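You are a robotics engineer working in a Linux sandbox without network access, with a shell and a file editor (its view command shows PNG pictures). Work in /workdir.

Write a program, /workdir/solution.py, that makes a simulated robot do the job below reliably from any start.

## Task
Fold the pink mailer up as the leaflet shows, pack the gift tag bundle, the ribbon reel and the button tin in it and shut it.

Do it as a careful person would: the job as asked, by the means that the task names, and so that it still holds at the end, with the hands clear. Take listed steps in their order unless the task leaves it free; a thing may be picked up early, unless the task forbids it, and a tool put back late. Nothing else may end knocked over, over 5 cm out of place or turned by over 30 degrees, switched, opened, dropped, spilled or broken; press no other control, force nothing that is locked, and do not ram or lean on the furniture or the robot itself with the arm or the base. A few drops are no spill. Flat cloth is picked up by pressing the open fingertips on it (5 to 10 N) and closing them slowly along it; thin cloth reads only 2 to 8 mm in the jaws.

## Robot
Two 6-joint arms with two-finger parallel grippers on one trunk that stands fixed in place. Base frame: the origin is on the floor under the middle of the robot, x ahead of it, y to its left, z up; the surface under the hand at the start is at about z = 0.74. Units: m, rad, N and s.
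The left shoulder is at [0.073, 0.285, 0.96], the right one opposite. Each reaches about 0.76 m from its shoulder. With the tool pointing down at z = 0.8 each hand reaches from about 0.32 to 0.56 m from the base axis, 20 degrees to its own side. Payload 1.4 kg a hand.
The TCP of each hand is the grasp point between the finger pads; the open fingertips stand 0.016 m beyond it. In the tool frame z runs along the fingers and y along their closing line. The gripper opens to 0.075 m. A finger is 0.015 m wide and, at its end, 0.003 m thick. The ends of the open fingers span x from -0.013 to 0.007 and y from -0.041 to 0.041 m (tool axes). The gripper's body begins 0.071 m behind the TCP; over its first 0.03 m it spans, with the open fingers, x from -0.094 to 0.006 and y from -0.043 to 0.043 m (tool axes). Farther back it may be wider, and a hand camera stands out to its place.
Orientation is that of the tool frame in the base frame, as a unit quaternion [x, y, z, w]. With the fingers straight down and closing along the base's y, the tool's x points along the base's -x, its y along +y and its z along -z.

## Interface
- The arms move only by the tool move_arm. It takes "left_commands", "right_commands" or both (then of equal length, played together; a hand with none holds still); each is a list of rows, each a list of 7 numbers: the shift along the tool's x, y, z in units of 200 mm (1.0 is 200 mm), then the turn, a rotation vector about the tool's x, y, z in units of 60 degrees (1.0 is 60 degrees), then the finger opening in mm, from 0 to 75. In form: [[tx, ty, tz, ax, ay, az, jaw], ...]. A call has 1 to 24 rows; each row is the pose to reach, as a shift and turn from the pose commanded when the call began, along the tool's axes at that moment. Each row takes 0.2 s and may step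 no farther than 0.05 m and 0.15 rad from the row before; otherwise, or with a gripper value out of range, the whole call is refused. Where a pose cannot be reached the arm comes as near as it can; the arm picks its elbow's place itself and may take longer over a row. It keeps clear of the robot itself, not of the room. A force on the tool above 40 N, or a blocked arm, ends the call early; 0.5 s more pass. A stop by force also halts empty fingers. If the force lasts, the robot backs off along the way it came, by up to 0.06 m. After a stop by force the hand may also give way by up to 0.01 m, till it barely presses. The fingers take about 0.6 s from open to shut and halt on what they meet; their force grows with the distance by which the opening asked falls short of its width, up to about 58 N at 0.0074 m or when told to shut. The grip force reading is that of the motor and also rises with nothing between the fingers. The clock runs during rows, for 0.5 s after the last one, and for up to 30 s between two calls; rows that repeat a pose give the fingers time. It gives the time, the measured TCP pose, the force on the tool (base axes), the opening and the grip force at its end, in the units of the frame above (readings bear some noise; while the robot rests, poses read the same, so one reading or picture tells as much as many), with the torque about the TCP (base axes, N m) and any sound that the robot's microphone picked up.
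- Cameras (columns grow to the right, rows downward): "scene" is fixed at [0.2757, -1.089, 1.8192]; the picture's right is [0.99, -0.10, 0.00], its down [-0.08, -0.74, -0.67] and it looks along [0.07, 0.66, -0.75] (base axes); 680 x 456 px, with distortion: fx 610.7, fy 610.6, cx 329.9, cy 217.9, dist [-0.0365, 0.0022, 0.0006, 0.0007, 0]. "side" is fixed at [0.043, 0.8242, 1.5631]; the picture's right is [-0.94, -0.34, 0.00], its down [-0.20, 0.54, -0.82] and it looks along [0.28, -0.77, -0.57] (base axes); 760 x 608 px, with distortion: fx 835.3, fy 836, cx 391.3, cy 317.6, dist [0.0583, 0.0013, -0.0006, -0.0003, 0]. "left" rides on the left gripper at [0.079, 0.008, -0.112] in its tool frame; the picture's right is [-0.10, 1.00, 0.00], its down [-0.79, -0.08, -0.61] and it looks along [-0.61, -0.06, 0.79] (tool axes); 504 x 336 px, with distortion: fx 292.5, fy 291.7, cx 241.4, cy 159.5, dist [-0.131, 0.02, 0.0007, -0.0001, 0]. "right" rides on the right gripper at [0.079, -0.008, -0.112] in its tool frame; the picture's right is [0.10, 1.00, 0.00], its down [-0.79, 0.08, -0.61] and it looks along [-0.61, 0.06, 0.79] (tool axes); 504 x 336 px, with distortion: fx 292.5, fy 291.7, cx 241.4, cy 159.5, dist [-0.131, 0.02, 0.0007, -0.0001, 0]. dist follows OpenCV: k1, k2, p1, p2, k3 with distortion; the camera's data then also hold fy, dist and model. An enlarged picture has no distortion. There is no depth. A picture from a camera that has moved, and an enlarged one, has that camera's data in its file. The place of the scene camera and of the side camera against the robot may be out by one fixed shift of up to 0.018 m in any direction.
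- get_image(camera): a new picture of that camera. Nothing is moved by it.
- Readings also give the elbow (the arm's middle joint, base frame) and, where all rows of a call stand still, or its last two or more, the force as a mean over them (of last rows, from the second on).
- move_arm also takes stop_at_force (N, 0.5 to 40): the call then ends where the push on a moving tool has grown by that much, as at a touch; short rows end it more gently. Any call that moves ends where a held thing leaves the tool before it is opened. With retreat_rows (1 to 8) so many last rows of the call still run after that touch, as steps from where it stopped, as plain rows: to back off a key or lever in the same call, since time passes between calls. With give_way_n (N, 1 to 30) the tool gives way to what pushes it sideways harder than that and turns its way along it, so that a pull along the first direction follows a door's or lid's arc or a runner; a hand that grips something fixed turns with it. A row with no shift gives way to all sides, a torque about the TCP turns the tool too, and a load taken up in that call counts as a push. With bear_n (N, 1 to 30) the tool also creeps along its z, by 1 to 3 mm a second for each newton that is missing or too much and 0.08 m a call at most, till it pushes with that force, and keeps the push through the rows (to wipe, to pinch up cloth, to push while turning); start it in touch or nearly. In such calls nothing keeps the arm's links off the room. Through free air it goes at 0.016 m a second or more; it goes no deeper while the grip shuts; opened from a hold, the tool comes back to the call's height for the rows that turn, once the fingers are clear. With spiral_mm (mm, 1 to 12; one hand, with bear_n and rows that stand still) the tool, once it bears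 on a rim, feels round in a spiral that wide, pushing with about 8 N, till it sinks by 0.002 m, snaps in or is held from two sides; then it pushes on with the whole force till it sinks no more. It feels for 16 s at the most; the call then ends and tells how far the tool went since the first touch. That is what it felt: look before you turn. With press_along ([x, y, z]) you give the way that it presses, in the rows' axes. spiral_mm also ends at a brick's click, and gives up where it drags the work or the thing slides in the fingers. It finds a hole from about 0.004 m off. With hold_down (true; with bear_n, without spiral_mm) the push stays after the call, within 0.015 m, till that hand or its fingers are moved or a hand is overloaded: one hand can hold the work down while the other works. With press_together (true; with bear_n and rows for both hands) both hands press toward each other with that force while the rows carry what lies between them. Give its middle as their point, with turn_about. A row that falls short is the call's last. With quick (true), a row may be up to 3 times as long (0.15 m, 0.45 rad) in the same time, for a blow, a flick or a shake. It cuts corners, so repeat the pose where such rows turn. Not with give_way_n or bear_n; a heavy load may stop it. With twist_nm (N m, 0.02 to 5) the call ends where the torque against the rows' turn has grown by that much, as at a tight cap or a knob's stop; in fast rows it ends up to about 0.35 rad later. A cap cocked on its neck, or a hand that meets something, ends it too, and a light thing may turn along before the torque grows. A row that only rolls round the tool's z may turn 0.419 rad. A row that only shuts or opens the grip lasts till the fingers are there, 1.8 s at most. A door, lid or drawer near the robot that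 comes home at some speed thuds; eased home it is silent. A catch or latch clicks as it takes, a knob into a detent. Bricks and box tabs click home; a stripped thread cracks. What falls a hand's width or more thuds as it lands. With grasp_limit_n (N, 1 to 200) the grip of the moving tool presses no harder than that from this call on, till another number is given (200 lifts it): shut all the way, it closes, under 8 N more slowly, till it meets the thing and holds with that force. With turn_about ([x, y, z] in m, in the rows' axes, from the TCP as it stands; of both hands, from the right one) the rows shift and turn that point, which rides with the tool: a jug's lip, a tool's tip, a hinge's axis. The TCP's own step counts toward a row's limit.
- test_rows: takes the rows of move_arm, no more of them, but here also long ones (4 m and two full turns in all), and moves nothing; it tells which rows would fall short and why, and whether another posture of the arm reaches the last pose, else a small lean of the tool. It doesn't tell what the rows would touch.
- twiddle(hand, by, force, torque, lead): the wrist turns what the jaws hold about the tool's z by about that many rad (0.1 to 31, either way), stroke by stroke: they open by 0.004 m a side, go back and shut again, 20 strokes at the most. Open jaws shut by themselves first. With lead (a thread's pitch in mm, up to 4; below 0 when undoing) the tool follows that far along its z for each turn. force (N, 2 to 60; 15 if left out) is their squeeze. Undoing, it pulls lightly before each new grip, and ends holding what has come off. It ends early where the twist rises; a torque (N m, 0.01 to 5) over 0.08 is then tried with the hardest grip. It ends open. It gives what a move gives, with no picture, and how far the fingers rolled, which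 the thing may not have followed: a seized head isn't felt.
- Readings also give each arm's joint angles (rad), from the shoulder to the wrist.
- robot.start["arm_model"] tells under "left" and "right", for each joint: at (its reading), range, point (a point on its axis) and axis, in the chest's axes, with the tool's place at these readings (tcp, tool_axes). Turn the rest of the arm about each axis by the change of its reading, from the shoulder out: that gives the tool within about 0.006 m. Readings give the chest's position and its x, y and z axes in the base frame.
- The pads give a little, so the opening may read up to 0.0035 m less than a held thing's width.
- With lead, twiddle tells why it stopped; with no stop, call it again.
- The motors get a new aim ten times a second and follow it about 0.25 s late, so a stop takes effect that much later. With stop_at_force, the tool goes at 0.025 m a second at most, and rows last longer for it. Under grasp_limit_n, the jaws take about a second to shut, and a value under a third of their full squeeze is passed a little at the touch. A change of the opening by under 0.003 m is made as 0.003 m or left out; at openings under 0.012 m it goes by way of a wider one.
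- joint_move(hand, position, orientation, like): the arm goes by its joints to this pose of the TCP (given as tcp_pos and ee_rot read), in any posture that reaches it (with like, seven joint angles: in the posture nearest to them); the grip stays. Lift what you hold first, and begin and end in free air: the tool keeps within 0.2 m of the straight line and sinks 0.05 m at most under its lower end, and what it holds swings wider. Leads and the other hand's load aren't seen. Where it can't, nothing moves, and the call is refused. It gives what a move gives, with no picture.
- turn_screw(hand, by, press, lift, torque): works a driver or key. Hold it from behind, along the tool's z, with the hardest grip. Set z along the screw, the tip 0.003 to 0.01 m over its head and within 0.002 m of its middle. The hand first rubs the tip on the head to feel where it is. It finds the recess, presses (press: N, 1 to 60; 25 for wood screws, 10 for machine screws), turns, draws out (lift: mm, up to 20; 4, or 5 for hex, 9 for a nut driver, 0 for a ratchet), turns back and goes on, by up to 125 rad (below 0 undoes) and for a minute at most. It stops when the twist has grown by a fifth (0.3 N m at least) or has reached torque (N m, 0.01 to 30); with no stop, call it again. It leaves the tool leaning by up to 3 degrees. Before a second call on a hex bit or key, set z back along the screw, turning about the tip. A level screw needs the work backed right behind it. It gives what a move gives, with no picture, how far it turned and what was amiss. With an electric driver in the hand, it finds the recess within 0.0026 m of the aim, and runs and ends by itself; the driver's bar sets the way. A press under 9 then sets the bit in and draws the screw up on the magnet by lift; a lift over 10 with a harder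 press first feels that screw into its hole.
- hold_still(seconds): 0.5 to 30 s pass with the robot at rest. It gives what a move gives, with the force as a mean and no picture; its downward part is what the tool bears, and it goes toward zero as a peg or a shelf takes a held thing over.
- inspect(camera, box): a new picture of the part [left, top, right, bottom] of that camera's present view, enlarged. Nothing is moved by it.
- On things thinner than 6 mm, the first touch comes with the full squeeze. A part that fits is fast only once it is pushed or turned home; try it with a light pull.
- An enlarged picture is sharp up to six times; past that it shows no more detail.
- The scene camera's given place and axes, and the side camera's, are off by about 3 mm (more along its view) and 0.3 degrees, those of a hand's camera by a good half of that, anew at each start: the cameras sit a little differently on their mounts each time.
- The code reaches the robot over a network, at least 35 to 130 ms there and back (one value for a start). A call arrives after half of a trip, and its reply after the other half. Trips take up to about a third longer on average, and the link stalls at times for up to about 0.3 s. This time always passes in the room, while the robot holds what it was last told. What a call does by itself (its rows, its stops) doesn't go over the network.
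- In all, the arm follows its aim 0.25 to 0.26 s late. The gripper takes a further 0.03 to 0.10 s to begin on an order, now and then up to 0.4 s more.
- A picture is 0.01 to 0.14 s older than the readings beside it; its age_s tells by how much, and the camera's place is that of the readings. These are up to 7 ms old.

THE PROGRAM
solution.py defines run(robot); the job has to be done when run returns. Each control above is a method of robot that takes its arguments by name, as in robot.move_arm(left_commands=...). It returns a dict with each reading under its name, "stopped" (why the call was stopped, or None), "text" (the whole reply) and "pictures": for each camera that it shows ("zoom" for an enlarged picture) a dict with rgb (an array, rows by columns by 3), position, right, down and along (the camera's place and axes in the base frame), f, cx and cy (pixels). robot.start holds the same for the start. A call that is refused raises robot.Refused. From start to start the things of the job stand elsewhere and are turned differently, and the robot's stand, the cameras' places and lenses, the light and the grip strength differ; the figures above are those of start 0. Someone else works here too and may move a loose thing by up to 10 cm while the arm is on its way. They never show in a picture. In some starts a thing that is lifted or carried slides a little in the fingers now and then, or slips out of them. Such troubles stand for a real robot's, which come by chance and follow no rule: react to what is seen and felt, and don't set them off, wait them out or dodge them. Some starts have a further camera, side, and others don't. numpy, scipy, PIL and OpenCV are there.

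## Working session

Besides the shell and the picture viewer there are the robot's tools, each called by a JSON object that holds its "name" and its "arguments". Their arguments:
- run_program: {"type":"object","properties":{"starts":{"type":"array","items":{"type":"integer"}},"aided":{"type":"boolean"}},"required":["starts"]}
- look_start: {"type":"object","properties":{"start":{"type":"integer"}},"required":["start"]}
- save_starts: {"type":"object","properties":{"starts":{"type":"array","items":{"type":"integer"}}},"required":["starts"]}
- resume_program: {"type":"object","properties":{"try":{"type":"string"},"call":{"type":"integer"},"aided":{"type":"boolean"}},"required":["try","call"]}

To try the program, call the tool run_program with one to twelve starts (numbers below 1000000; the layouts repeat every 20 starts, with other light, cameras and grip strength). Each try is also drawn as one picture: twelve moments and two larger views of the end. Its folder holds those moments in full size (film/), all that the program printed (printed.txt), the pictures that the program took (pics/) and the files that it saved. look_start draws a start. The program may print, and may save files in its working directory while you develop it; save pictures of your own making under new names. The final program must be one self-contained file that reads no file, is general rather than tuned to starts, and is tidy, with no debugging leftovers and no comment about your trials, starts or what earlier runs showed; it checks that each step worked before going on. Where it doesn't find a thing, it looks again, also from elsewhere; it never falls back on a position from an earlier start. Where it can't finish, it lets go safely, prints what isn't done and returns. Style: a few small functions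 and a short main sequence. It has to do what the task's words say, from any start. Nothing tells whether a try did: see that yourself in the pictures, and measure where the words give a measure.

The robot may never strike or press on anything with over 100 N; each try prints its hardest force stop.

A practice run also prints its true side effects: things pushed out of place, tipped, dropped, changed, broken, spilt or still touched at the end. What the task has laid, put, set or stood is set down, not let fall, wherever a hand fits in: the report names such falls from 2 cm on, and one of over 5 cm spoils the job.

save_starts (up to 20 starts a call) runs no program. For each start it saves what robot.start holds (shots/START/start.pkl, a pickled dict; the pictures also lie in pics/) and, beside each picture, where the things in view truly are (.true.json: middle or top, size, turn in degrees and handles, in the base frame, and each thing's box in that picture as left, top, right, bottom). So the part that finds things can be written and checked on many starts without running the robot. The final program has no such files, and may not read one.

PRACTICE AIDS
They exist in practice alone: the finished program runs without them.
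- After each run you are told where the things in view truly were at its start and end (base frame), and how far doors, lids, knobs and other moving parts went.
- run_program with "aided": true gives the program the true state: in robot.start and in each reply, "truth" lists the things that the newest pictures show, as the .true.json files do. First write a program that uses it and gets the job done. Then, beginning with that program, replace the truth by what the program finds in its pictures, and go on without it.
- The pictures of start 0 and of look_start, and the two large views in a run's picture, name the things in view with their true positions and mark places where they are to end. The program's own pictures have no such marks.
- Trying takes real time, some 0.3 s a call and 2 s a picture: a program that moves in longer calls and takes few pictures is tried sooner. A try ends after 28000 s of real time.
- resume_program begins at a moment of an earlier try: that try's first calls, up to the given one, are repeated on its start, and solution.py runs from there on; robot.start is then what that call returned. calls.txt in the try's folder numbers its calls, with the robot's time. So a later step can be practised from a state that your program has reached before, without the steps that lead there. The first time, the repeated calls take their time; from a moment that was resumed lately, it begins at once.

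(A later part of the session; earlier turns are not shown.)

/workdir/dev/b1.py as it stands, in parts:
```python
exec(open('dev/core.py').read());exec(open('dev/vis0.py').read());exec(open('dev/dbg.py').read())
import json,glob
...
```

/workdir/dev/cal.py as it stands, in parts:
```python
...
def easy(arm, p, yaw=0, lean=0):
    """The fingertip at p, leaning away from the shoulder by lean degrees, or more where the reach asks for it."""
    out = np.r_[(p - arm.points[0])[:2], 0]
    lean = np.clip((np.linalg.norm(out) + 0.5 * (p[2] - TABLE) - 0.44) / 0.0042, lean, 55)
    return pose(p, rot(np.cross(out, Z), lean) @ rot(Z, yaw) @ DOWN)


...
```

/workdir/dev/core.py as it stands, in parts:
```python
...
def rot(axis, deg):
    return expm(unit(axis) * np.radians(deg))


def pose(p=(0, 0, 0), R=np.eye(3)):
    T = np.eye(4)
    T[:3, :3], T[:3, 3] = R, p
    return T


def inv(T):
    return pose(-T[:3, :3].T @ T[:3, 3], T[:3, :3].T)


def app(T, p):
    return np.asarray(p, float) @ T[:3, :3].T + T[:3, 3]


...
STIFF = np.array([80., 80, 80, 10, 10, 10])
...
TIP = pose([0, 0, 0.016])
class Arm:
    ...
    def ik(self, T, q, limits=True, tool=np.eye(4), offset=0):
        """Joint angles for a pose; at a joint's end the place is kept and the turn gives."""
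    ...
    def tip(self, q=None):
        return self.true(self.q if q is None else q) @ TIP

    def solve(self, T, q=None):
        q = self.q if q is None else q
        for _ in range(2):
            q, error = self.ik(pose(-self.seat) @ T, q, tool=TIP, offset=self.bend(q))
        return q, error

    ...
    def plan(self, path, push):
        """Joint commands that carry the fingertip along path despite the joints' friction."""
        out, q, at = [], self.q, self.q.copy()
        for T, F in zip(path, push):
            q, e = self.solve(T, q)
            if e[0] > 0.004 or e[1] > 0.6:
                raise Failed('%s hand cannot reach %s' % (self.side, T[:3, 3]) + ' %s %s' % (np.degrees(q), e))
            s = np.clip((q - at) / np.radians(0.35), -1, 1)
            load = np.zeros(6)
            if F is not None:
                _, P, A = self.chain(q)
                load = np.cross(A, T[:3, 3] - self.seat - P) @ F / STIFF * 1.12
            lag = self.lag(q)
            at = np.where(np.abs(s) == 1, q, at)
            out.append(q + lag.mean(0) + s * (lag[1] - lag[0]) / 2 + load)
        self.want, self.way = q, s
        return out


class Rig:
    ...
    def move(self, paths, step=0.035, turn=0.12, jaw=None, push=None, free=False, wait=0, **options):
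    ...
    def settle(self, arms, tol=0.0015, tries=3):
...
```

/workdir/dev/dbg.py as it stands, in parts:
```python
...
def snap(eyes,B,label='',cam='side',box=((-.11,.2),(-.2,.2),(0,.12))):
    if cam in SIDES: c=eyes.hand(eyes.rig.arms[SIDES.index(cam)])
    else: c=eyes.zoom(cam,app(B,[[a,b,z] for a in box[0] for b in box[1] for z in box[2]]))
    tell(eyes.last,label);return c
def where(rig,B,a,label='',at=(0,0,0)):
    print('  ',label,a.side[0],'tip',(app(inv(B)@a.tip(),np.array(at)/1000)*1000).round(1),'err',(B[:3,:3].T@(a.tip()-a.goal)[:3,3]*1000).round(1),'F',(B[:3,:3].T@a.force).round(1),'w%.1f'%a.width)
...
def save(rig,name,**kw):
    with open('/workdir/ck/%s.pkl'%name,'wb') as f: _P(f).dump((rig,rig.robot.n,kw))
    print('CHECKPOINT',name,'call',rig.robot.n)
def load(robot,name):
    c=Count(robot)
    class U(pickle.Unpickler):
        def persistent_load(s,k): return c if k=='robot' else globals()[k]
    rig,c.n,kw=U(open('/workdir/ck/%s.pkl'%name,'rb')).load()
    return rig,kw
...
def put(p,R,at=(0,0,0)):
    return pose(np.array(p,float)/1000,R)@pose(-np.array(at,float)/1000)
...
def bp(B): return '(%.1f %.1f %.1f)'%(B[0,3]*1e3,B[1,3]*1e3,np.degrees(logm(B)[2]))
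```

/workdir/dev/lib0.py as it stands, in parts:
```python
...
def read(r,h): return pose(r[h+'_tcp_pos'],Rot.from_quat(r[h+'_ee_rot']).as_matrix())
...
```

```bash
cd /workdir; cat dev/vis.py dev/cal.py
```

```text
def within(outline, p):
    """Which of the points p lie inside a polygon."""
    a = np.array(outline) / 1000
    b = np.roll(a, -1, 0)
    y = p[:, 1:2]
    x = a[:, 0] + (y - a[:, 1]) * (b[:, 0] - a[:, 0]) / (b[:, 1] - a[:, 1] + 1e-12)
    return (((a[:, 1] > y) != (b[:, 1] > y)) & (p[:, :1] < x)).sum(1) % 2 == 1


def rim(outline, step=0.004):
    """Points along a polygon and their outward normals."""
    corners = np.array(outline) / 1000
    P, N = [], []
    for a, b in zip(corners, np.roll(corners, -1, 0)):
        n = int(np.linalg.norm(b - a) / step)
        P += [a + (b - a) * (i + 0.5) / n for i in range(n)]
        N += [unit([(b - a)[1], (a - b)[0]])] * n if n else []
    P, N = np.array(P), np.array(N)
    N[within(outline, P + 1e-4 * N)] *= -1
    return np.c_[P, 0 * P[:, 0]], np.c_[N, 0 * N[:, 0]]


def make_rims():
    """Per panel: rim points, their normals, and which of them lie on a crease."""
    rims = {}
    for name, panel in PANELS.items():
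        P, N = rim(panel[3])
        crease = np.any([within(other[3], P + 0.0005 * N) for other in PANELS.values()], 0)
        rims[name] = P, N, crease
    return rims


RIMS = make_rims()


def hangs_on(name, hinge):
    return name is not None and (name == hinge or hangs_on(PANELS[name][0], hinge))


def first_hit(eye, P, F):
    """How far along the rays from eye to P (1 at P) the nearest panel lies."""
    best = np.full(len(P), np.inf)
    for name, T in F.items():
        e, p = app(inv(T), eye), app(inv(T), P)
        t = (e[2] - CARD / 2) / (e[2] - p[:, 2] + 1e-12)
        hit = (t > 0) & within(PANELS[name][3], e + t[:, None] * (p - e))
        best[hit] = np.minimum(best[hit], t[hit])
    return best


def edges_seen(eye, B, angles):
    """The card's edges that show from eye: panel, place, normal, and whether more card lies behind them."""
    F = {name: B @ T for name, T in frames(angles).items()}
    parts = []
    for name, T in F.items():
        P, N, crease = RIMS[name]
        e = app(inv(T), eye)
        P = P + Z * CARD * (e[2] > 0)
        square = np.abs(e[2] - P[:, 2]) > 0.12 * np.linalg.norm(e - P, axis=1)
        parts.append((np.full(len(P), name, object), app(T, P), N @ T[:3, :3].T, np.cross(Z, N) @ T[:3, :3].T, crease, square))
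    names, P, N, along, crease, square = (np.concatenate(x) for x in zip(*parts))
    far = np.linalg.norm(P - eye, axis=1)
    across = np.cross(along, P - eye)
    shown = (first_hit(eye, P - 0.002 * N, F) - 1) * far > -0.004
    N = across * (np.sign((across * N).sum(1)) / np.linalg.norm(across, axis=1))[:, None]
    beyond = first_hit(eye, P + 0.004 * N, F)
    backed = np.isfinite(beyond)
    keep = square & shown & ~(backed & (crease | ((beyond - 1) * far < 0.008)))
    return names[keep], P[keep], N[keep], backed[keep]


def redness(rgb):
    f = cv2.GaussianBlur(rgb.astype(np.float32), (0, 0), 0.7)
    return f[..., 0] - f[..., 1]


def pink(rgb):
    """Where a picture shows the mailer's colour."""
    r, g, b = np.moveaxis(cv2.GaussianBlur(rgb.astype(np.float32), (0, 0), 1.0), -1, 0)
    return (r - g > 0.12 * r + 4) & (r - g < 0.5 * r) & (b - g > -0.3 * (r - g)) & (b < r)


def carried(cam, T):
    """The camera after the rigid motion T."""
    return {**cam, 'position': app(T, cam['position']), **{k: T[:3, :3] @ cam[k] for k in ('right', 'down', 'along')}}


def ahead(cam, P):
    V = P - cam['position']
    return V @ cam['along'] > 0.6 * np.linalg.norm(V, axis=-1)


def sample(image, u):
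    u = u.astype(np.float32)
    return cv2.remap(image, u[..., 0], u[..., 1], cv2.INTER_LINEAR, borderValue=np.nan)


def match_edges(cam, B, angles, reach):
    """Looks across each expected edge for the real one. Per edge point: its panel, its place,
    the direction across it, the shift found (m), whether one was found, and the size of a pixel there."""
    names, P, N, backed = edges_seen(cam['position'], B, angles)
    H, W = cam['red'].shape
    keep = ahead(cam, P) & (np.abs(project(cam, P) - [W / 2, H / 2]) < [W / 2 - 3, H / 2 - 3]).all(1)
    if keep.sum() < 5:
        return None
    names, P, N, backed = names[keep], P[keep], N[keep], backed[keep]
    pixel = np.maximum((P - cam['position']) @ cam['along'] / cam['f'], 0.0004)
    s = np.arange(-reach - 0.004, reach + 0.004, 0.0003)
    profile = sample(cam['red'], project(cam, P[:, None] + N[:, None] * s[:, None]))
    k = int(np.clip(np.median(pixel) * 1.5 / 0.0003, 2, 8))
    inner, outer, s = profile[:, :-2 * k], profile[:, 2 * k:], s[k:-k]
    step = np.nan_to_num(np.where(backed[:, None], np.abs(inner - outer), inner - outer) / (np.maximum(inner, outer).clip(0) + 12))
    best = np.argmax(step * (1 - 0.5 * (s / (reach + 0.001)) ** 2).clip(0) * (np.nan_to_num(inner) > 0.3 * cam['level']), 1)
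    near = (np.abs(np.arange(len(s)) - best[:, None]) <= k) * np.nan_to_num(np.abs(inner - outer)) ** 3
    found = step[np.arange(len(P)), best] > np.where(backed, 0.12, 0.25)
    return names, P, N, near @ s / (near.sum(1) + 1e-9), found, pixel


def fit_mailer(cams, B, angles, loose, slack=(0.01, 0.1), reaches=(0.012, 0.008, 0.005, 0.003, 0.002)):
    """Fits the mailer's place and its loose hinges {name: doubt in degrees} to the pictures. Each camera may be off by
    its 'doubt'. Gives the place, the angles, the cameras' corrections and information, and the share of each panel's edge found."""
    hinges = list(loose)
    m = 3 + len(hinges)
    sigma = np.r_[slack[0], slack[0], slack[1], np.radians([loose[h] for h in hinges]),
                  np.concatenate([np.repeat(c['doubt'], 3) for c in cams])]
    x = np.zeros(len(sigma))

    def state():
        return (nudge(np.r_[x[:2], 0, 0, 0, x[2]], B[:3, 3]) @ B,
                {**angles, **{h: angles.get(h, 0) + np.degrees(d) for h, d in zip(hinges, x[3:])}},
                [nudge(x[m + 6 * i:m + 6 * i + 6], c['pivot']) for i, c in enumerate(cams)])
    for reach in reaches:
        place, now, shifts = state()
        F, rows = frames(now), []
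        for i, (cam, shift) in enumerate(zip(cams, shifts)):
            seen = match_edges(carried(cam, shift), place, now, reach)
            if seen is None:
                continue
            names, P, N, d, found, pixel = seen
            J = np.zeros((len(P), len(x)))
            J[:, :2], J[:, 2] = N[:, :2], np.cross(P - place[:3, 3], N)[:, 2]
            for j, h in enumerate(hinges):
                T, (_, at, out, _) = place @ F[h], PANELS[h]
                moved = np.isin(names, [n for n in PANELS if hangs_on(n, h)])
                J[:, 3 + j] = moved * (np.cross(P - app(T, np.r_[at, 1.5] / 1000), N) @ T[:3, :3] @ np.cross([*out, 0], Z))
            J[:, m + 6 * i:m + 6 * i + 6] = -np.c_[N, np.cross(P - app(shift, cam['pivot']), N)]
            rows.append((names, J, d + J @ x, found, pixel))
        if not rows:
            return B, angles, shifts, np.diag(sigma ** -2), {}
        names, J, d, found, pixel = (np.concatenate(r) for r in zip(*rows))
        scale = np.maximum(reach / 4, 0.0003 + 0.5 * pixel)
        for _ in range(6):
            w = found / (1 + ((d - J @ x) / scale) ** 2) ** 2 / (2 * scale) ** 2
            info = J.T @ (J * w[:, None]) + np.diag(sigma ** -2)
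            x = np.linalg.solve(info, J.T @ (w * d))
    good = found & (np.abs(d - J @ x) < 2 * scale)
    return (*state(), info, {n: (good[names == n].sum(), (names == n).sum()) for n in set(names)})


def table_map(cam, image, xs, ys, z):
    """The picture laid out on a level plane: rows run along x, columns along y; NaN where it isn't seen."""
    P = np.stack([*np.meshgrid(xs, ys, indexing='ij'), np.full((len(xs), len(ys)), z)], -1)
    return sample(image.astype(np.float32), np.where(ahead(cam, P)[..., None], project(cam, P), -9))


def find_blank(cams, near=None):
    """The flat blank's rough place, by its colour and outline."""
    cell, n = 0.004, 70
    centre, span, turns = ((0.42, 0, 0), (0.3, 0.4), np.arange(-180, 180, 4)) if near is None else (
        near[:3, 3], (0.13, 0.13), np.degrees(logm(near)[2]) + np.arange(-40, 41, 2))
    xs, ys = (c + np.arange(-s - n * cell, s + n * cell, cell) for c, s in zip(centre, span))
    score = 0
    for cam in cams:
        mask = np.where(pink(cam['rgb']), 1, np.where(cam['rgb'].max(2) < 55, -0.15, -0.6))
        score = score + np.nan_to_num(table_map(cam, mask, xs, ys, TABLE + CARD))
    best = (-np.inf,)
    for turn in turns:
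        shape = np.zeros((2 * n + 1, 2 * n + 1), np.float32)
        for panel in PANELS.values():
            p = np.array(panel[3]) / 1000 / cell @ rot(Z, turn)[:2, :2].T + n
            cv2.fillPoly(shape, [np.int32(p[:, ::-1] * 16)], 1, shift=4)
        shape = 1.6 * shape - 0.6 * cv2.dilate(shape, np.ones((9, 9)))
        _, value, _, (j, i) = cv2.minMaxLoc(cv2.matchTemplate(score.astype(np.float32), shape, cv2.TM_CCORR))
        best = max(best, (value / shape.clip(0).sum(), xs[i + n], ys[j + n], turn))
    return pose([best[1], best[2], TABLE], rot(Z, best[3])), best[0]


def prepared(cam, doubt, pivot):
    cam = {**cam, **{k: np.array(cam[k], float) for k in ('position', 'right', 'down', 'along')}}
    red, mask = redness(cam['rgb']), pink(cam['rgb'])
    return {**cam, 'red': red, 'level': np.median(red[mask]) if mask.any() else 40, 'doubt': doubt, 'pivot': pivot}


TABLE = 0.74
def heading(B):
    return np.degrees(logm(B)[2])


def tilted(yaw, ahead=0, left=0):
    """Fingers down, turned by yaw, then pointing so many degrees ahead and to the left."""
    return rot(-Y, ahead) @ rot(X, left) @ rot(Z, yaw) @ DOWN


def easy(arm, p, yaw=0, lean=0):
    """The fingertip at p, leaning away from the shoulder by lean degrees, or more where the reach asks for it."""
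    out = np.r_[(p - arm.points[0])[:2], 0]
    lean = np.clip((np.linalg.norm(out) + 0.5 * (p[2] - TABLE) - 0.44) / 0.0042, lean, 55)
    return pose(p, rot(np.cross(out, Z), lean) @ rot(Z, yaw) @ DOWN)


class Eyes:
    """The cameras, and what their pictures of the flat blank tell about the arms' true joint angles."""

    def __init__(self, rig):
        self.rig = rig
        self.fixed = {k: prepared(c, (0.012, 0.006), c['position']) for k, c in rig.robot.start['pictures'].items() if k not in SIDES}
        self.shift = {k: np.eye(4) for k in self.fixed}
        self.views, self.places = [], []

    def hand(self, arm, doubt=(0.002, 0.008)):
        reply = self.rig.robot.get_image(camera=arm.side)
        self.last = reply
        cam = prepared(reply['pictures'][arm.side], doubt, None)
        cam = carried(cam, arm.true(arm.q) @ arm.mount @ inv(arm.read))
        return {**cam, 'pivot': cam['position']}

    def zoom(self, name, P, doubt=(0.001, 0.001)):
        """An enlarged picture, from a fixed camera, of the points P."""
        cam = self.fixed[name]
        size = np.array(cam['red'].shape[::-1])
        u = project(carried(cam, self.shift[name]), P).clip(0, size)
        if np.ptp(u, axis=0).min() < 20:
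            return None
        self.last = self.rig.robot.inspect(camera=name, box=[int(x) for x in (*u.min(0), *u.max(0))])
        cam = carried(prepared(self.last['pictures']['zoom'], doubt, None), self.shift[name])
        return {**cam, 'pivot': cam['position']}

    def sight(self, arm):
        """Notes where the hand's camera truly is against the flat blank."""
        cam = self.hand(arm, (0.015, 0.06))
        B = self.places[-1]
        for guess in (B, find_blank([cam], B)[0]):
            _, _, (shift,), info, share = fit_mailer([cam], guess, {}, {}, (1e-6, 1e-6), (0.025, 0.016, 0.01, 0.006, 0.004, 0.002, 0.002))
            good, every = np.sum([(0, 1), *share.values()], 0)
            print('   sight', arm.side, good, every)
            if good > 50 and good > 0.5 * every:
                T = inv(guess) @ shift @ arm.true(arm.q) @ arm.mount
                turn = np.kron(np.eye(2), guess[:3, :3])
                doubt = turn.T @ np.linalg.inv(info)[3:, 3:] @ turn + np.diag(np.repeat([0.0007, 0.003], 3) ** 2)
                self.views.append((arm, arm.q, len(self.places) - 1, T, app(inv(guess) @ shift, cam['pivot']), np.linalg.inv(np.linalg.cholesky(doubt))))
                return True
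        return False

    def calibrate(self):
        """Finds the joints' offsets, the cameras' seats and the blank's places that best explain all sights."""
        arms, start = self.rig.arms, list(self.places)
        sigma = np.r_[np.tile(np.r_[0.01, 0.012, 0.012, 0.05, 0.04, 0.03, 0.012, 0.012, 0.008, [0.0016] * 3, [0.003] * 3], 2), np.tile([0.03, 0.03, 0.1], len(start))]

        def misfit(x):
            x = x * sigma
            for arm, part in zip(arms, x[:30].reshape(2, 15)):
                arm.offset, arm.seat, arm.mount = part[:6], part[6:9], nudge(part[9:], np.array([0.079, 0, -0.112]))
            self.places = [nudge(np.r_[d[:2], 0, 0, 0, d[2]], B[:3, 3]) @ B for d, B in zip(x[30:].reshape(-1, 3), start)]
            out = [x / sigma]
            for arm, q, k, T, pivot, weight in self.views:
                D = inv(self.places[k]) @ arm.true(q) @ arm.mount @ inv(T)
                out.append(weight @ np.r_[app(D, pivot) - pivot, logm(D)])
            return np.concatenate(out)
        r = misfit(least_squares(misfit, np.zeros(len(sigma)), loss='soft_l1', f_scale=2).x)
        print('   calib', [(np.degrees(a.offset).round(1).tolist(), (a.seat * 1000).round().tolist()) for a in arms], r[len(sigma):].reshape(-1, 6).std(1).round(1), bp(self.places[-1]))
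        for arm in arms:
            arm.goal = arm.tip()
        return self.places[-1]


def survey(rig, eyes, B, views):
    """Looks at the flat blank from several sides with both hands and gives its place."""
    eyes.places.append(B)
    for p, yaw, lean, left in views:
        poses = {}
        for a in rig.arms:
            T = easy(a, B[:3, 3] + np.multiply(p, [1, a.sign, 1]) / 1000, yaw * a.sign, lean)
            poses[a] = about(T[:3, 3], rot(X, -left * a.sign)) @ T
        rig.move(poses, free=True)
        for a in rig.arms:
            eyes.sight(a)
        B = eyes.calibrate()
    return B


def drag(rig, B, target):
    """Slides the flat blank over the table under two fingertips."""
    def spots(T, z):
        return {a: easy(a, app(T, [0.02, 0.105 * a.sign, z]), 0, 25) for a in rig.arms}
    press = {a: -4 * Z for a in rig.arms}
    rig.move(spots(B, 0.03), jaw={a: 0 for a in rig.arms}, free=True)
    rig.move(spots(B, 0.003), step=0.01)
    rig.move(spots(B, 0.003), push=press)
    steps = [spots(T, 0.003) for T in divide(B, [target], 0.015, 0.1)]
    way = {a: unit((steps[-1][a] - a.goal)[:3, 3] + 1e-6) for a in rig.arms}
    rig.move({a: [s[a] for s in steps] for a in rig.arms}, push={a: press[a] + 1.5 * way[a] for a in rig.arms})
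    p = [a.tip()[:3, 3] for a in rig.arms]
    rig.move(spots(target, 0.04))
    v = unit((p[0] - p[1]) * [1, 1, 0])
    return pose(np.r_[(p[0] + p[1])[:2] / 2, TABLE], np.c_[np.cross(v, Z), v, Z]) @ pose([-0.02, 0, 0])
```

```bash
cd /workdir; cat dev/dbg.py dev/geo.py dev/off.py dev/e8.py dev/e10.py dev/mk.sh dev/mont.py; ls runs/021_start1 runs/021_start1/pics; cat runs/021_start1/printed.txt
```

```text
from scipy.optimize import least_squares
def hand(p,yaw=0,lean=0,toward=0):
    """box-frame tip pose (mm). yaw: turn about the vertical; then the tool leans so it points 'toward' (deg azimuth) by lean."""
    d=rot(Z,toward)@X
    return pose(np.array(p,float)/1000,rot(np.cross(d,Z),lean)@rot(Z,yaw)@DOWN)
def truth_box(r):
    m=[t for t in r['truth'] if t['name']=='pink mailer']
    return pose([*m[0]['centre'][:2],0.74],rot(Z,m[0]['yaw']+90)) if m else None
def short(n): return ''.join(w[0].upper() if w in('left','right') else w[:2] for w in n.split()[2:] if w not in('wall',))
def angles(r): return {short(t['name']):t['now'] for t in r['truth'] if 'now' in t and 'mailer' in t['name']}
T0=[]
def tell(r,label):
    s=''
    if 'truth' in r:
        m=[t for t in r['truth'] if t['name']=='pink mailer']
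        if m: s='box %s tilt %s z %.0f '%(bp(truth_box(r)),m[0]['tilt'],m[0]['centre'][2]*1e3-740)
        s+=' '.join('%s=%.0f'%kv for kv in sorted(angles(r).items()) if abs(kv[1])>0.6)
    print('[%s]'%label,s)
def snap(eyes,B,label='',cam='side',box=((-.11,.2),(-.2,.2),(0,.12))):
    if cam in SIDES: c=eyes.hand(eyes.rig.arms[SIDES.index(cam)])
    else: c=eyes.zoom(cam,app(B,[[a,b,z] for a in box[0] for b in box[1] for z in box[2]]))
    tell(eyes.last,label);return c
def where(rig,B,a,label='',at=(0,0,0)):
    print('  ',label,a.side[0],'tip',(app(inv(B)@a.tip(),np.array(at)/1000)*1000).round(1),'err',(B[:3,:3].T@(a.tip()-a.goal)[:3,3]*1000).round(1),'F',(B[:3,:3].T@a.force).round(1),'w%.1f'%a.width)
import os,copy
class Count:
    def __init__(s,robot,n=0): s.r=robot;s.n=n;s.start=robot.start;s.Refused=robot.Refused
    def __getattr__(s,k):
        f=getattr(s.r,k)
        def g(**kw):
            s.n+=1;return f(**kw)
        return g
import io
class _P(pickle.Pickler):
    def persistent_id(s,o):
        if isinstance(o,Count): return 'robot'
        if isinstance(o,type) and o.__name__ in('Arm','Rig','Eyes','Job'): return o.__name__
    def reducer_override(s,o):
        if type(o).__name__ in('Arm','Rig','Eyes','Job'): return object.__new__,(type(o),),o.__dict__
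        return NotImplemented
def save(rig,name,**kw):
    with open('/workdir/ck/%s.pkl'%name,'wb') as f: _P(f).dump((rig,rig.robot.n,kw))
    print('CHECKPOINT',name,'call',rig.robot.n)
def load(robot,name):
    c=Count(robot)
    class U(pickle.Unpickler):
        def persistent_load(s,k): return c if k=='robot' else globals()[k]
    rig,c.n,kw=U(open('/workdir/ck/%s.pkl'%name,'rb')).load()
    return rig,kw
def cs(d): return np.cos(np.radians(d)),np.sin(np.radians(d))
def tilt(yaw,lu,lv):
    """turned by yaw about the vertical, then pointing lv deg toward +v and lu deg toward +u"""
    return rot(-Y,lu)@rot(X,lv)@rot(Z,yaw)@DOWN
def put(p,R,at=(0,0,0)):
    return pose(np.array(p,float)/1000,R)@pose(-np.array(at,float)/1000)
def draw(cam,B,ang,scale=1):
    im=cv2.resize(cam['rgb'][...,::-1],None,fx=scale,fy=scale).copy();m=match_edges(cam,B,ang,0.002)
    if m:
        for u,d,f in zip((project(cam,m[1])+.5)*scale-.5,m[3],m[4]): cv2.circle(im,(int(u[0]*8),int(u[1]*8)),9,(0,255,0) if f and abs(d)<.0012 else (255,0,0),-1,cv2.LINE_AA,3)
    return im
def true_blank(s):
    import json,glob
    for f in glob.glob('/workdir/shots/%d/pics/*.true.json'%s):
        d=json.load(open(f));B=truth_box({'truth':d if isinstance(d,list) else d.get('things',d)})
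        if B is not None: return B
def bp(B): return '(%.1f %.1f %.1f)'%(B[0,3]*1e3,B[1,3]*1e3,np.degrees(logm(B)[2]))
def line(a,b,r,n): return [[*(np.array(a,float)+(np.array(b,float)-a)*s),r] for s in np.linspace(0,1,n)]
def tool_spheres(jaw,sign):
    S=[]
    for s in(1,-1):
        for z in(1.5,5,9,14,20,27,35,44,54,64,73):
            r=np.interp(z,[0,28,55,75],[3,6.5,15,22])/2;back=np.interp(z,[0,28,55,66,73],[-7.5,-31,-55,-70,-98]);y=s*(jaw/2+r)
            S+=line([6-r,y,-z],[back+r,y,-z],r,int((6-back)/(2.2*r))+2)
    nf=len(S)
    for x in(-82,-57,-31,-6):
        for y in(-30,0,30): S.append([x,y,-95,13])
    S+=line([-44,0,-125],[-44,0,-195],29,4)+[[-84,0,-118,15]]+line([-10,0,-144],[80,8*sign,-144],6,8)+[[88,8*sign,-142,17]]
    return np.array(S)/1000,nf
def spheres(a,q,jaw):
    T,P,A=a.chain(q);T=T@TIP;S,nf=tool_spheres(jaw,a.sign);S[:,:3]=app(T,S[:,:3])
    W=app(T,[-.044,0,-.184]);out=A[4]*np.sign(A[4]@(P[4]-W))
    f=unit(P[2]-P[3])
    E=line(W+out*.045,W+out*.075,0.03,2)+line(P[3]-A[3]*.012,P[3]+A[3]*.012,.034,2)+line(P[3]+f*.04,P[2],.035,7)
    lab=['finger']*nf+['rail']*12+['cyl']*5+['cam']*9+['j5']*2+['j4']*2+['fore']*7
    return np.vstack([S,E]),lab
def clearance(S1,S2):
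    D=np.linalg.norm(S1[:,None,:3]-S2[None,:,:3],axis=2)-S1[:,None,3]-S2[None,:,3]
    i,j=np.unravel_index(D.argmin(),D.shape);return D[i,j],i,j
def panel_dist(S,B,ang):
    out={}
    for n,F in frames(ang).items():
        p=app(inv(B@F),S[:,:3])*1000;poly=np.array(PANELS[n][3],np.float32)
        d=np.array([max(0,-cv2.pointPolygonTest(poly,(float(a),float(b)),True)) for a,b in p[:,:2]])
        out[n]=np.hypot(d,p[:,2]-1.5)-1.5-S[:,3]*1000
    return out
def check(rig,B,poses,ang={},label='',near=12):
    """poses {arm:(T,jaw)}"""
    SS={};s=label
    for a,(T,jaw) in poses.items():
        q,e=a.ik(T,np.radians([-40*a.sign,50,90,40,90,0]),tool=TIP);S,lab=spheres(a,q,jaw);SS[a]=S
        s+=' | %s'%a.side[0].upper()
        if e[0]>.001 or e[1]>.02: s+=' UNREACH(%.0fmm %.0fdeg)'%(e[0]*1e3,np.degrees(e[1]))
        m=np.degrees(np.minimum(q-a.range[:,0],a.range[:,1]-q));
        if m.min()<18: s+=' J%d:%.0f'%(m.argmin()+1,m.min())
        h=(S[:,2]-S[:,3]-.74)*1000;h[:lab.index('rail')//2][:8]=99;k=[i for i in range(len(S)) if lab[i]!='finger'];i=k[h[k].argmin()]
        if h[i]<30: s+=' table:%s %.0f'%(lab[i],h[i])
        d=(np.hypot(np.maximum(S[:,0]-.15,0),np.maximum(np.abs(S[:,2]-.895)-.025,0))-S[:,3])*1000
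        if d.min()<35: s+=' slab:%s %.0f'%(lab[d.argmin()],d.min())
        for n,d in panel_dist(S,B,ang).items():
            i=d.argmin()
            if d[i]<near: s+=' %s:%s@%.0f %.0f'%(n,lab[i],-1000*app(inv(T),S[i,:3])[2],d[i])
    if len(SS)==2:
        d,i,j=clearance(*SS.values());s+=' || arms %.0f %s/%s'%(d*1000,lab[i],lab[j])
    print(s)
for f in('core','box','vis','cal','dbg','geo'): exec(open('/workdir/dev/%s.py'%f).read())
class FakeRobot:
    start=pickle.load(open('/workdir/shots/1/start.pkl','rb'));Refused=None
rig=Rig(FakeRobot);L,R=rig.arms
def run(robot):
    rig,kw=load(robot,'std405');B=kw['B'];eyes=kw['eyes'];L,R=rig.arms;RB=B[:3,:3]
    HL=lambda z:B@hand([25,0,z],0,42,-70)
    w=36;at=[0,w/2,0]
    FR=lambda u,z,lean=14:B@put([u,-30,z],tilt(90,lean,5),at)
    rig.move({L:HL(60),R:FR(-114,60)},jaw={L:0,R:w},free=True)
    rig.move({L:HL(15),R:FR(-114,15)},free=True)
    rig.settle([L,R])
    rig.move({L:HL(3),R:FR(-114,-1)},step=0.006)
    rig.move({L:HL(3)},push={L:-15*Z});where(rig,B,L)
    save(rig,'f0',B=B,eyes=eyes)
    def rep(l):
        where(rig,B,R,l,at);print('      cmd-tip',(B[:3,:3].T@(R.tip(R.qc)-R.tip())[:3,3]*1000).round(1),'dq',np.degrees(R.qc-R.q).round(1))
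        snap(eyes,B,l,'right')
    rep('down')
    N=7
    rig.move({R:FR(-94,-1)},step=0.005);rep('slide')
    R.goal=FR(-105,0)
    rig.move({R:FR(-104,0)},push={R:RB@[N,0,-1]});rep('edge')
    arc=lambda a:FR(-51.3-53*cs(a)[0],53*cs(a)[1])
    def push(T):
        p=app(inv(B)@T,np.array(at)/1000);r=unit([-.0513-p[0],0,-p[2]]);return RB@(N*r+1.5*np.array([-r[2],0,r[0]]))
    for a0,a1 in((0,10),(10,30),(30,70)):
        rig.move({R:[arc(a) for a in np.arange(a0+5,a1+1,5)]},push={R:push});rep(a1)
    rig.move({R:FR(-90,80)})
    snap(eyes,B,'rel','side')
    save(rig,'f1',B=B,eyes=eyes)
def run(robot):
    rig=Rig(Count(robot));eyes=Eyes(rig);L,R=rig.arms;Bt=truth_box(robot.start);print('true',bp(Bt))
    B,v=find_blank(eyes.fixed.values());print(bp(B),v)
    rig.move({a:easy(a,np.array([.31,B[1,3]/2+.17*a.sign,.93])) for a in rig.arms},free=True)
    B=survey(rig,eyes,B,[((-40,110,130),-20,10,0),((0,110,80),-70,20,0)])
    x0=float(np.clip(Bt[0,3]+.02,.345,.41))
    B=drag(rig,B,pose([x0,0,TABLE]));print('dragged',bp(B))
    B=survey(rig,eyes,B,[((-30,110,80),0,0,40),((-40,120,70),35,0,0),((40,100,50),0,35,0),((-60,100,70),-90,5,15),((-20,150,100),0,10,0),((0,70,40),-40,40,0)])
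    print('true',bp(truth_box(eyes.last)))
    save(rig,'cal%d'%(Bt[0,3]*1000+.5),eyes=eyes,B=B,Bt=[Bt,truth_box(eyes.last)])
#!/bin/bash
cd /workdir/dev; cat core.py box.py vis.py cal.py dbg.py "$@" > /workdir/solution.py
import sys,cv2,numpy as np
def mont(files,out,cols,scale=1.0,labels=None):
    ims=[cv2.imread(f) if isinstance(f,str) else f for f in files]
    h=max(i.shape[0] for i in ims);w=max(i.shape[1] for i in ims)
    rows=(len(ims)+cols-1)//cols
    M=np.zeros((rows*h,cols*w,3),np.uint8)
    for k,i in enumerate(ims):
        i=i.copy()
        if labels: cv2.putText(i,str(labels[k]),(5,20),0,0.7,(0,255,255),2)
        M[k//cols*h:k//cols*h+i.shape[0],k%cols*w:k%cols*w+i.shape[1]]=i
    M=cv2.resize(M,None,fx=scale,fy=scale,interpolation=cv2.INTER_AREA)
    cv2.imwrite(out,M)
if __name__=='__main__':
    mont(sys.argv[4:],sys.argv[1],int(sys.argv[2]),float(sys.argv[3]),[f.split('/')[-1][:-4] for f in sys.argv[4:]])
runs/021_start1:
calls.txt
film
film.png
pics
printed.txt
solution.py

runs/021_start1/pics:
036_right.json
036_right.png
046_right.json
046_right.png
048_right.json
048_right.png
050_right.json
050_right.png
052_right.json
052_right.png
055_right.json
055_right.png
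057_right.json
057_right.png
059_zoom.json
059_zoom.png
    l tip [22.7  2.3 -1.1] err [-2.3  2.3 -4.1] F [-2.9  0.8 16.5] w0.0
CHECKPOINT f0 call 37
   down r tip [-113.5  -28.1    4.9] err [0.4 1.8 6. ] F [-1.4 -2.2  7.7] w36.0
      cmd-tip [  1.2  -2.5 -13.7] dq [-0.3  2.3  0.2 -2.1  0.4  0.8]
[down] box (422.0 6.0 0.0) tilt 0 z 1 
   slide r tip [-110.8  -30.6    4.3] err [-16.6  -0.3   4.4] F [-8.6 -4.7  7.9] w36.2
      cmd-tip [ 14.5  -1.1 -10.3] dq [-1.4  2.4 -0.9 -2.4  0.7 -1.9]
[slide] box (422.0 6.0 0.0) tilt 0 z 1 
   edge r tip [-100.7  -29.9    7.2] err [3.2 0.1 7.5] F [0.9 3.4 3.6] w36.0
      cmd-tip [42.8 11.3  9.6] dq [-1.5  0.7 -0.5 -8.5  6.1 -1.2]
[edge] box (425.0 7.0 0.0) tilt 0 z 1 
   10 r tip [-95.7 -29.3   9.2] err [7.7 0.6 0.6] F [-7.2 -0.3 -5.5] w36.4
      cmd-tip [42.6 16.1 34.4] dq [-1.5 -2.4 -2.7 -3.1  4.7 -2.4]
[10] box (425.0 7.0 0.0) tilt 0 z 1 
   30 r tip [-64.5 -24.5  36.2] err [32.1  5.4 11.4] F [-0.2  1.4 -2.8] w36.0
      cmd-tip [11.8  6.5 14.9] dq [-0.2 -1.3 -1.  -0.4  1.1 -1.2]
[30] box (425.0 7.0 0.0) tilt 0 z 1 
   70 r tip [-58.4 -33.   40.6] err [10.8 -3.  -8.5] F [-5.6 -6.   1.1] w36.0
      cmd-tip [-1.4 -1.7 -6.1] dq [-0.6  1.5 -1.4  1.7 -1.4 -0.9]
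[70] box (425.0 7.0 0.0) tilt 0 z 1 
[rel] box (425.0 7.0 0.0) tilt 0 z 1 
CHECKPOINT f1 call 50
```

View /workdir/start0/pics/000_scene.png

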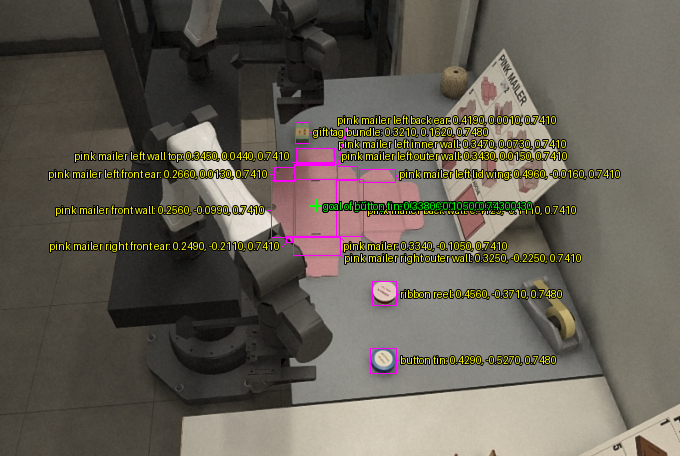

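```bash
cd /workdir; python dev/mont.py /tmp/m.png 3 1 runs/021_start1/pics/0{46,48,50,52,55,57}_right.png
```

```text
(no output)
```

View /tmp/m.png

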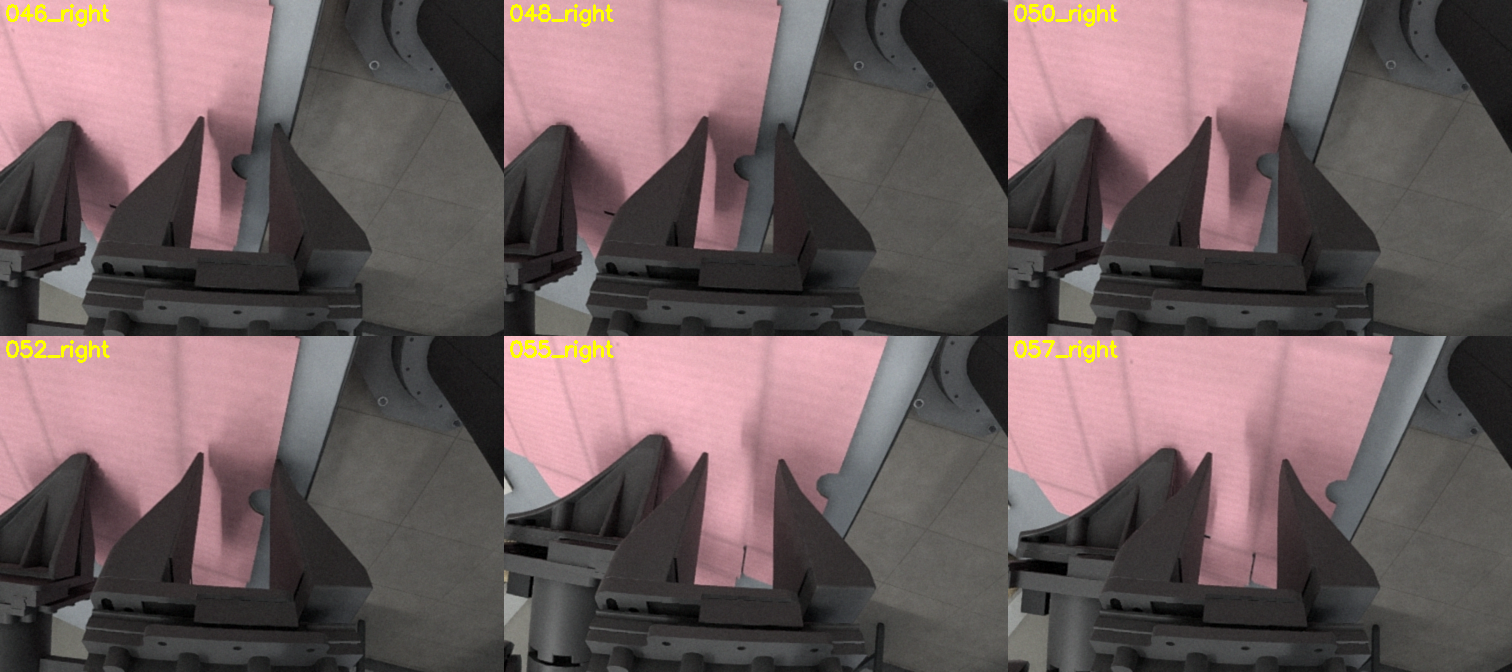

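View /workdir/runs/021_start1/film.png

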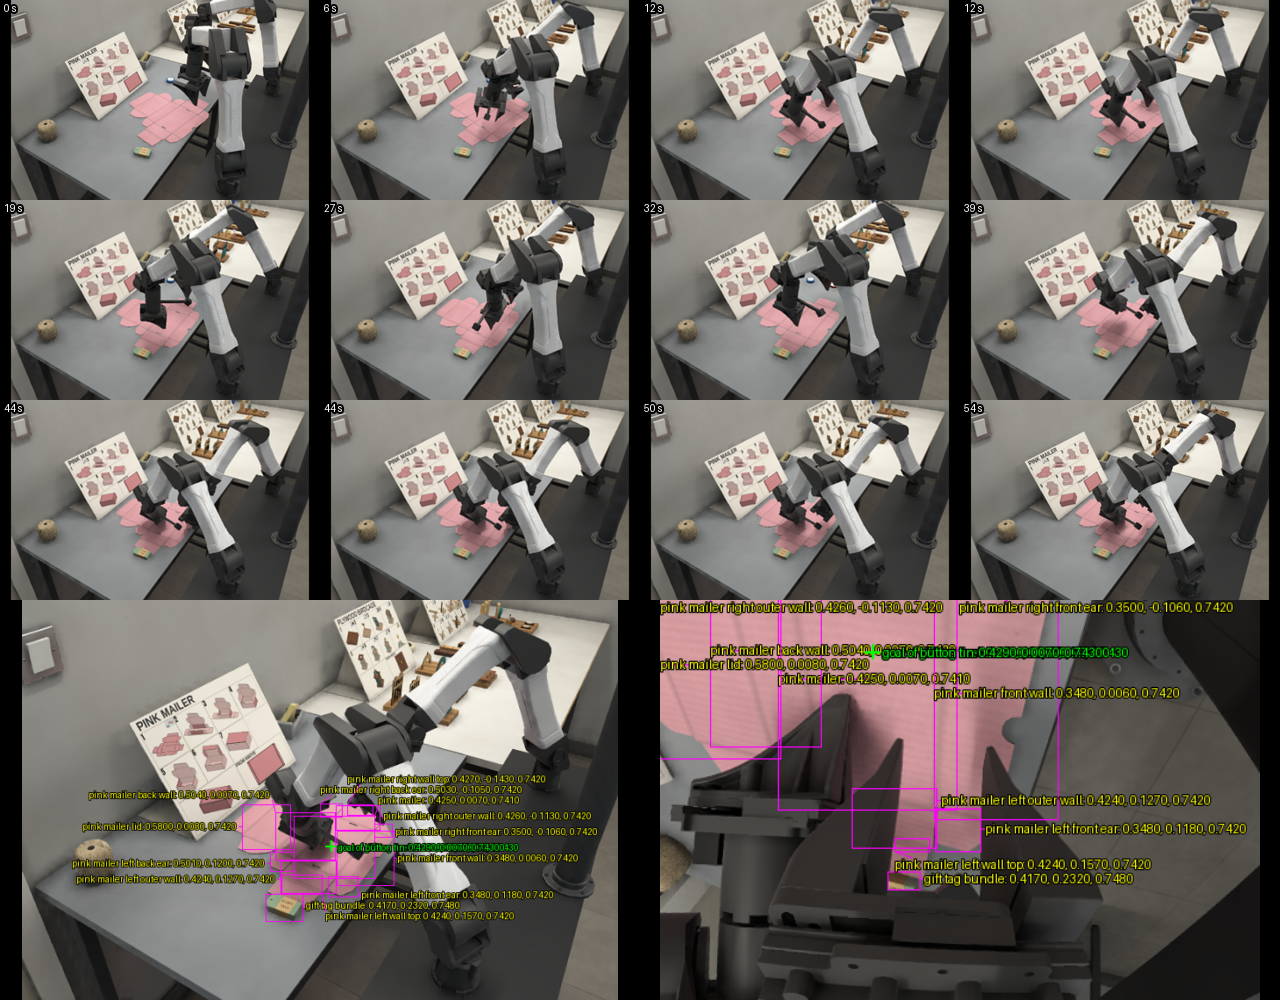

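```bash
cd /workdir
cat > /tmp/t.py <<'E'
exec(open('dev/off.py').read())
def flipR(out,s,lean,tl):
    out=np.array([*out,0.]);y=s*out;z=-Z;R0=np.c_[np.cross(y,z),y,z]
    return rot(np.cross(out,Z),tl)@rot(out,lean)@R0
for x in(.33,.42,.49):
  B=pose([x,0,.74])
  for s in (1,-1):
   for v in (-40,40):
    for lean in(0,-15,-30):
      r=[]
      for tl in(-5,20,40,50,60):
        T=B@put([-42,v,3],flipR((-1,0),s,lean,tl),[0,-s*32,0])
        q,e=R.ik(T,np.radians([40,50,90,40,90,0]),tool=TIP)
        m=np.degrees(np.minimum(q-R.range[:,0],R.range[:,1]-q))
        r.append('X' if e[0]>.001 or e[1]>.02 else 'J%d:%d'%(m.argmin()+1,m.min()))
      print(x,s,v,lean,r,T[:3,2].round(2))
print(np.degrees(R.range))
E
python /tmp/t.py
```

```text
0.33 1 -40 0 ['J4:59', 'J4:33', 'J4:7', 'X', 'X'] [-0.87  0.   -0.5 ]
0.33 1 -40 -15 ['J3:45', 'J4:49', 'J4:21', 'J4:5', 'X'] [-0.84  0.26 -0.48]
0.33 1 -40 -30 ['J3:32', 'J5:52', 'J4:37', 'J4:20', 'J4:4'] [-0.75  0.5  -0.43]
0.33 1 40 0 ['J4:48', 'J4:23', 'X', 'X', 'X'] [-0.87  0.   -0.5 ]
0.33 1 40 -15 ['J3:64', 'J4:44', 'J4:16', 'X', 'X'] [-0.84  0.26 -0.48]
0.33 1 40 -30 ['J3:48', 'J5:54', 'J4:39', 'J4:23', 'J4:4'] [-0.75  0.5  -0.43]
0.33 -1 -40 0 ['X', 'X', 'X', 'X', 'X'] [-0.87  0.   -0.5 ]
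0.33 -1 -40 -15 ['X', 'X', 'X', 'J6:7', 'X'] [-0.84  0.26 -0.48]
0.33 -1 -40 -30 ['X', 'X', 'X', 'J6:7', 'J6:12'] [-0.75  0.5  -0.43]
0.33 -1 40 0 ['X', 'X', 'X', 'X', 'X'] [-0.87  0.   -0.5 ]
0.33 -1 40 -15 ['X', 'X', 'X', 'X', 'X'] [-0.84  0.26 -0.48]
0.33 -1 40 -30 ['X', 'X', 'X', 'X', 'X'] [-0.75  0.5  -0.43]
0.42 1 -40 0 ['J4:52', 'J4:18', 'X', 'X', 'X'] [-0.87  0.   -0.5 ]
0.42 1 -40 -15 ['J3:62', 'J4:33', 'X', 'X', 'X'] [-0.84  0.26 -0.48]
0.42 1 -40 -30 ['J3:50', 'J4:48', 'J4:14', 'X', 'X'] [-0.75  0.5  -0.43]
0.42 1 40 0 ['J4:40', 'X', 'X', 'X', 'X'] [-0.87  0.   -0.5 ]
0.42 1 40 -15 ['J4:62', 'J4:26', 'X', 'X', 'X'] [-0.84  0.26 -0.48]
0.42 1 40 -30 ['J3:64', 'J4:48', 'J4:11', 'X', 'X'] [-0.75  0.5  -0.43]
0.42 -1 -40 0 ['X', 'X', 'X', 'X', 'X'] [-0.87  0.   -0.5 ]
0.42 -1 -40 -15 ['X', 'X', 'J6:7', 'X', 'X'] [-0.84  0.26 -0.48]
0.42 -1 -40 -30 ['X', 'J6:4', 'J6:8', 'J4:6', 'X'] [-0.75  0.5  -0.43]
0.42 -1 40 0 ['X', 'X', 'X', 'X', 'X'] [-0.87  0.   -0.5 ]
0.42 -1 40 -15 ['X', 'X', 'X', 'X', 'X'] [-0.84  0.26 -0.48]
0.42 -1 40 -30 ['X', 'X', 'X', 'X', 'X'] [-0.75  0.5  -0.43]
0.49 1 -40 0 ['J4:44', 'X', 'X', 'X', 'X'] [-0.87  0.   -0.5 ]
0.49 1 -40 -15 ['J4:61', 'J4:17', 'X', 'X', 'X'] [-0.84  0.26 -0.48]
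0.49 1 -40 -30 ['J6:62', 'J4:33', 'X', 'X', 'X'] [-0.75  0.5  -0.43]
0.49 1 40 0 ['J4:29', 'X', 'X', 'X', 'X'] [-0.87  0.   -0.5 ]
0.49 1 40 -15 ['J4:52', 'X', 'X', 'X', 'X'] [-0.84  0.26 -0.48]
0.49 1 40 -30 ['J5:68', 'J4:30', 'X', 'X', 'X'] [-0.75  0.5  -0.43]
0.49 -1 -40 0 ['X', 'X', 'X', 'X', 'X'] [-0.87  0.   -0.5 ]
0.49 -1 -40 -15 ['X', 'J6:5', 'X', 'X', 'X'] [-0.84  0.26 -0.48]
0.49 -1 -40 -30 ['J6:4', 'J6:7', 'J4:4', 'X', 'X'] [-0.75  0.5  -0.43]
0.49 -1 40 0 ['X', 'X', 'X', 'X', 'X'] [-0.87  0.   -0.5 ]
0.49 -1 40 -15 ['X', 'X', 'X', 'X', 'X'] [-0.84  0.26 -0.48]
0.49 -1 40 -30 ['X', 'X', 'X', 'X', 'X'] [-0.75  0.5  -0.43]
[[-148.  173.]
 [ -88.  118.]
 [   2.  175.]
 [ -88.   88.]
 [   2.  178.]
 [-118.  118.]]
```

```bash
cd /workdir; python - <<'E'
import re
s=open('dev/core.py').read()
s=s.replace("""                load = np.cross(A, T[:3, 3] - self.seat - P) @ F / STIFF * 1.12
""","""                load = (np.cross(A, T[:3, 3] - self.seat - P) @ F[:3] + (A @ F[3:] if len(F) > 3 else 0)) / STIFF * 1.12
""")
open('dev/core.py','w').write(s)
E
cat >> dev/dbg.py <<'E'
def flipR(out,s,lean,tl):
    out=np.array([*out,0.]);y=s*out;z=-Z;R0=np.c_[np.cross(y,z),y,z]
    return rot(np.cross(out,Z),tl)@rot(out,lean)@R0
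def force_at(F,at):
    return lambda T:np.r_[F,np.cross(T[:3,:3]@np.array(at,float)/1000,F)]
E
cat > /tmp/t.py <<'E'
exec(open('dev/off.py').read())
for n in('std382','std405','std439'):
  rig,kw=load(FakeRobot,n);B=kw['B'];L,R=rig.arms;print(n,bp(B),list(kw['eyes'].fixed),[bp(b) for b in kw['Bt']])
  for v in (-40,):
    for lean in(0,-15,-30):
      r=[]
      for tl in(-5,20,30,40,50,60):
        T=B@put([-38,v,3],flipR((-1,0),1,lean,tl),[0,-32,0])
        q,e=R.solve(T)
        m=np.degrees(np.minimum(q-R.range[:,0],R.range[:,1]-q))
        r.append('X' if e[0]>.001 or e[1]>.02 else 'J%d:%d'%(m.argmin()+1,m.min()))
      print(v,lean,r,T[:3,0].round(2))
E
python /tmp/t.py
```

```text
std382 (402.1 8.4 -9.9) ['scene', 'side'] ['(382.0 0.0 -28.0)', '(398.0 8.0 -10.0)']
-40 0 ['J4:49', 'J4:21', 'J4:7', 'X', 'X', 'X'] [-0.17 -0.99  0.  ]
-40 -15 ['J3:62', 'J4:42', 'J4:28', 'J4:12', 'X', 'X'] [-0.39 -0.91 -0.13]
-40 -30 ['J3:47', 'J5:54', 'J5:47', 'J4:33', 'J4:16', 'X'] [-0.58 -0.78 -0.25]
std405 (409.1 7.1 -0.2) ['scene', 'side'] ['(405.0 -36.0 -13.0)', '(422.0 6.0 0.0)']
-40 0 ['J4:58', 'J4:25', 'J4:9', 'X', 'X', 'X'] [-0. -1.  0.]
-40 -15 ['J3:60', 'J4:42', 'J4:26', 'J4:7', 'X', 'X'] [-0.23 -0.97 -0.13]
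-40 -30 ['J3:48', 'J5:53', 'J4:42', 'J4:24', 'J4:4', 'X'] [-0.44 -0.86 -0.25]
std439 (428.4 -36.5 -0.9) ['scene', 'side'] ['(439.0 -230.0 -9.0)', '(425.0 -35.0 -1.0)']
-40 0 ['J4:58', 'J4:23', 'J4:7', 'X', 'X', 'X'] [-0.02 -1.    0.  ]
-40 -15 ['J3:56', 'J4:36', 'J4:20', 'X', 'X', 'X'] [-0.24 -0.96 -0.13]
-40 -30 ['J3:46', 'J4:49', 'J4:33', 'J4:15', 'X', 'X'] [-0.45 -0.86 -0.25]
```

```bash
cd /workdir; cat > dev/f1.py <<'E'
def run(robot):
    rig,kw=load(robot,'std405');B=kw['B'];eyes=kw['eyes'];L,R=rig.arms;RB=B[:3,:3]
    lean=-22
    at=lambda w:[5,-w/2,0]
    P=lambda z,tl,w:B@put([-36,-40,z],flipR((-1,0),1,lean,tl),at(w))
    def rep(l,w):
        where(rig,B,R,l,at(R.width));print('      outer',(app(inv(B)@R.tip(),[.005,R.width/2000,0])*1000).round(1),'grip',rig.reply['right_gripper_force'],'dq',np.degrees(R.qc-R.q).round(1))
    rig.move({L:easy(L,np.array([.33,.25,.9])),R:P(60,-5,75)},jaw={L:0,R:75},free=True)
    rig.move({R:P(14,-5,75)},free=True)
    rig.settle([R]);rep('hover',75);snap(eyes,B,'hover','right')
    save(rig,'p0',B=B,eyes=eyes)
    N=20
    rig.move({R:P(2,-5,75)},step=0.006);rep('touch',75)
    rig.move({R:P(2,-5,75)},push={R:force_at(-N*Z,at(75))});rep('press',75)
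    rig.move({R:P(2,-5,68)},push={R:force_at(-N*Z,at(68))},jaw={R:0},wait=3,grasp_limit_n=10);rep('squeeze',68)
    snap(eyes,B,'squeeze','right')
    rig.move({R:[P(2,t,68-t*.13) for t in range(0,39,2)]},push={R:force_at(-N*Z,at(66))},turn=0.1);rep('up',64)
    snap(eyes,B,'up','side')
    rig.move({R:P(2,38,75)},jaw={R:75},wait=2);rep('open',75)
    rig.move({R:P(60,25,75)})
    snap(eyes,B,'rel','side')
    save(rig,'p1',B=B,eyes=eyes)
E
dev/mk.sh f1.py
```

```text
(no output)
```

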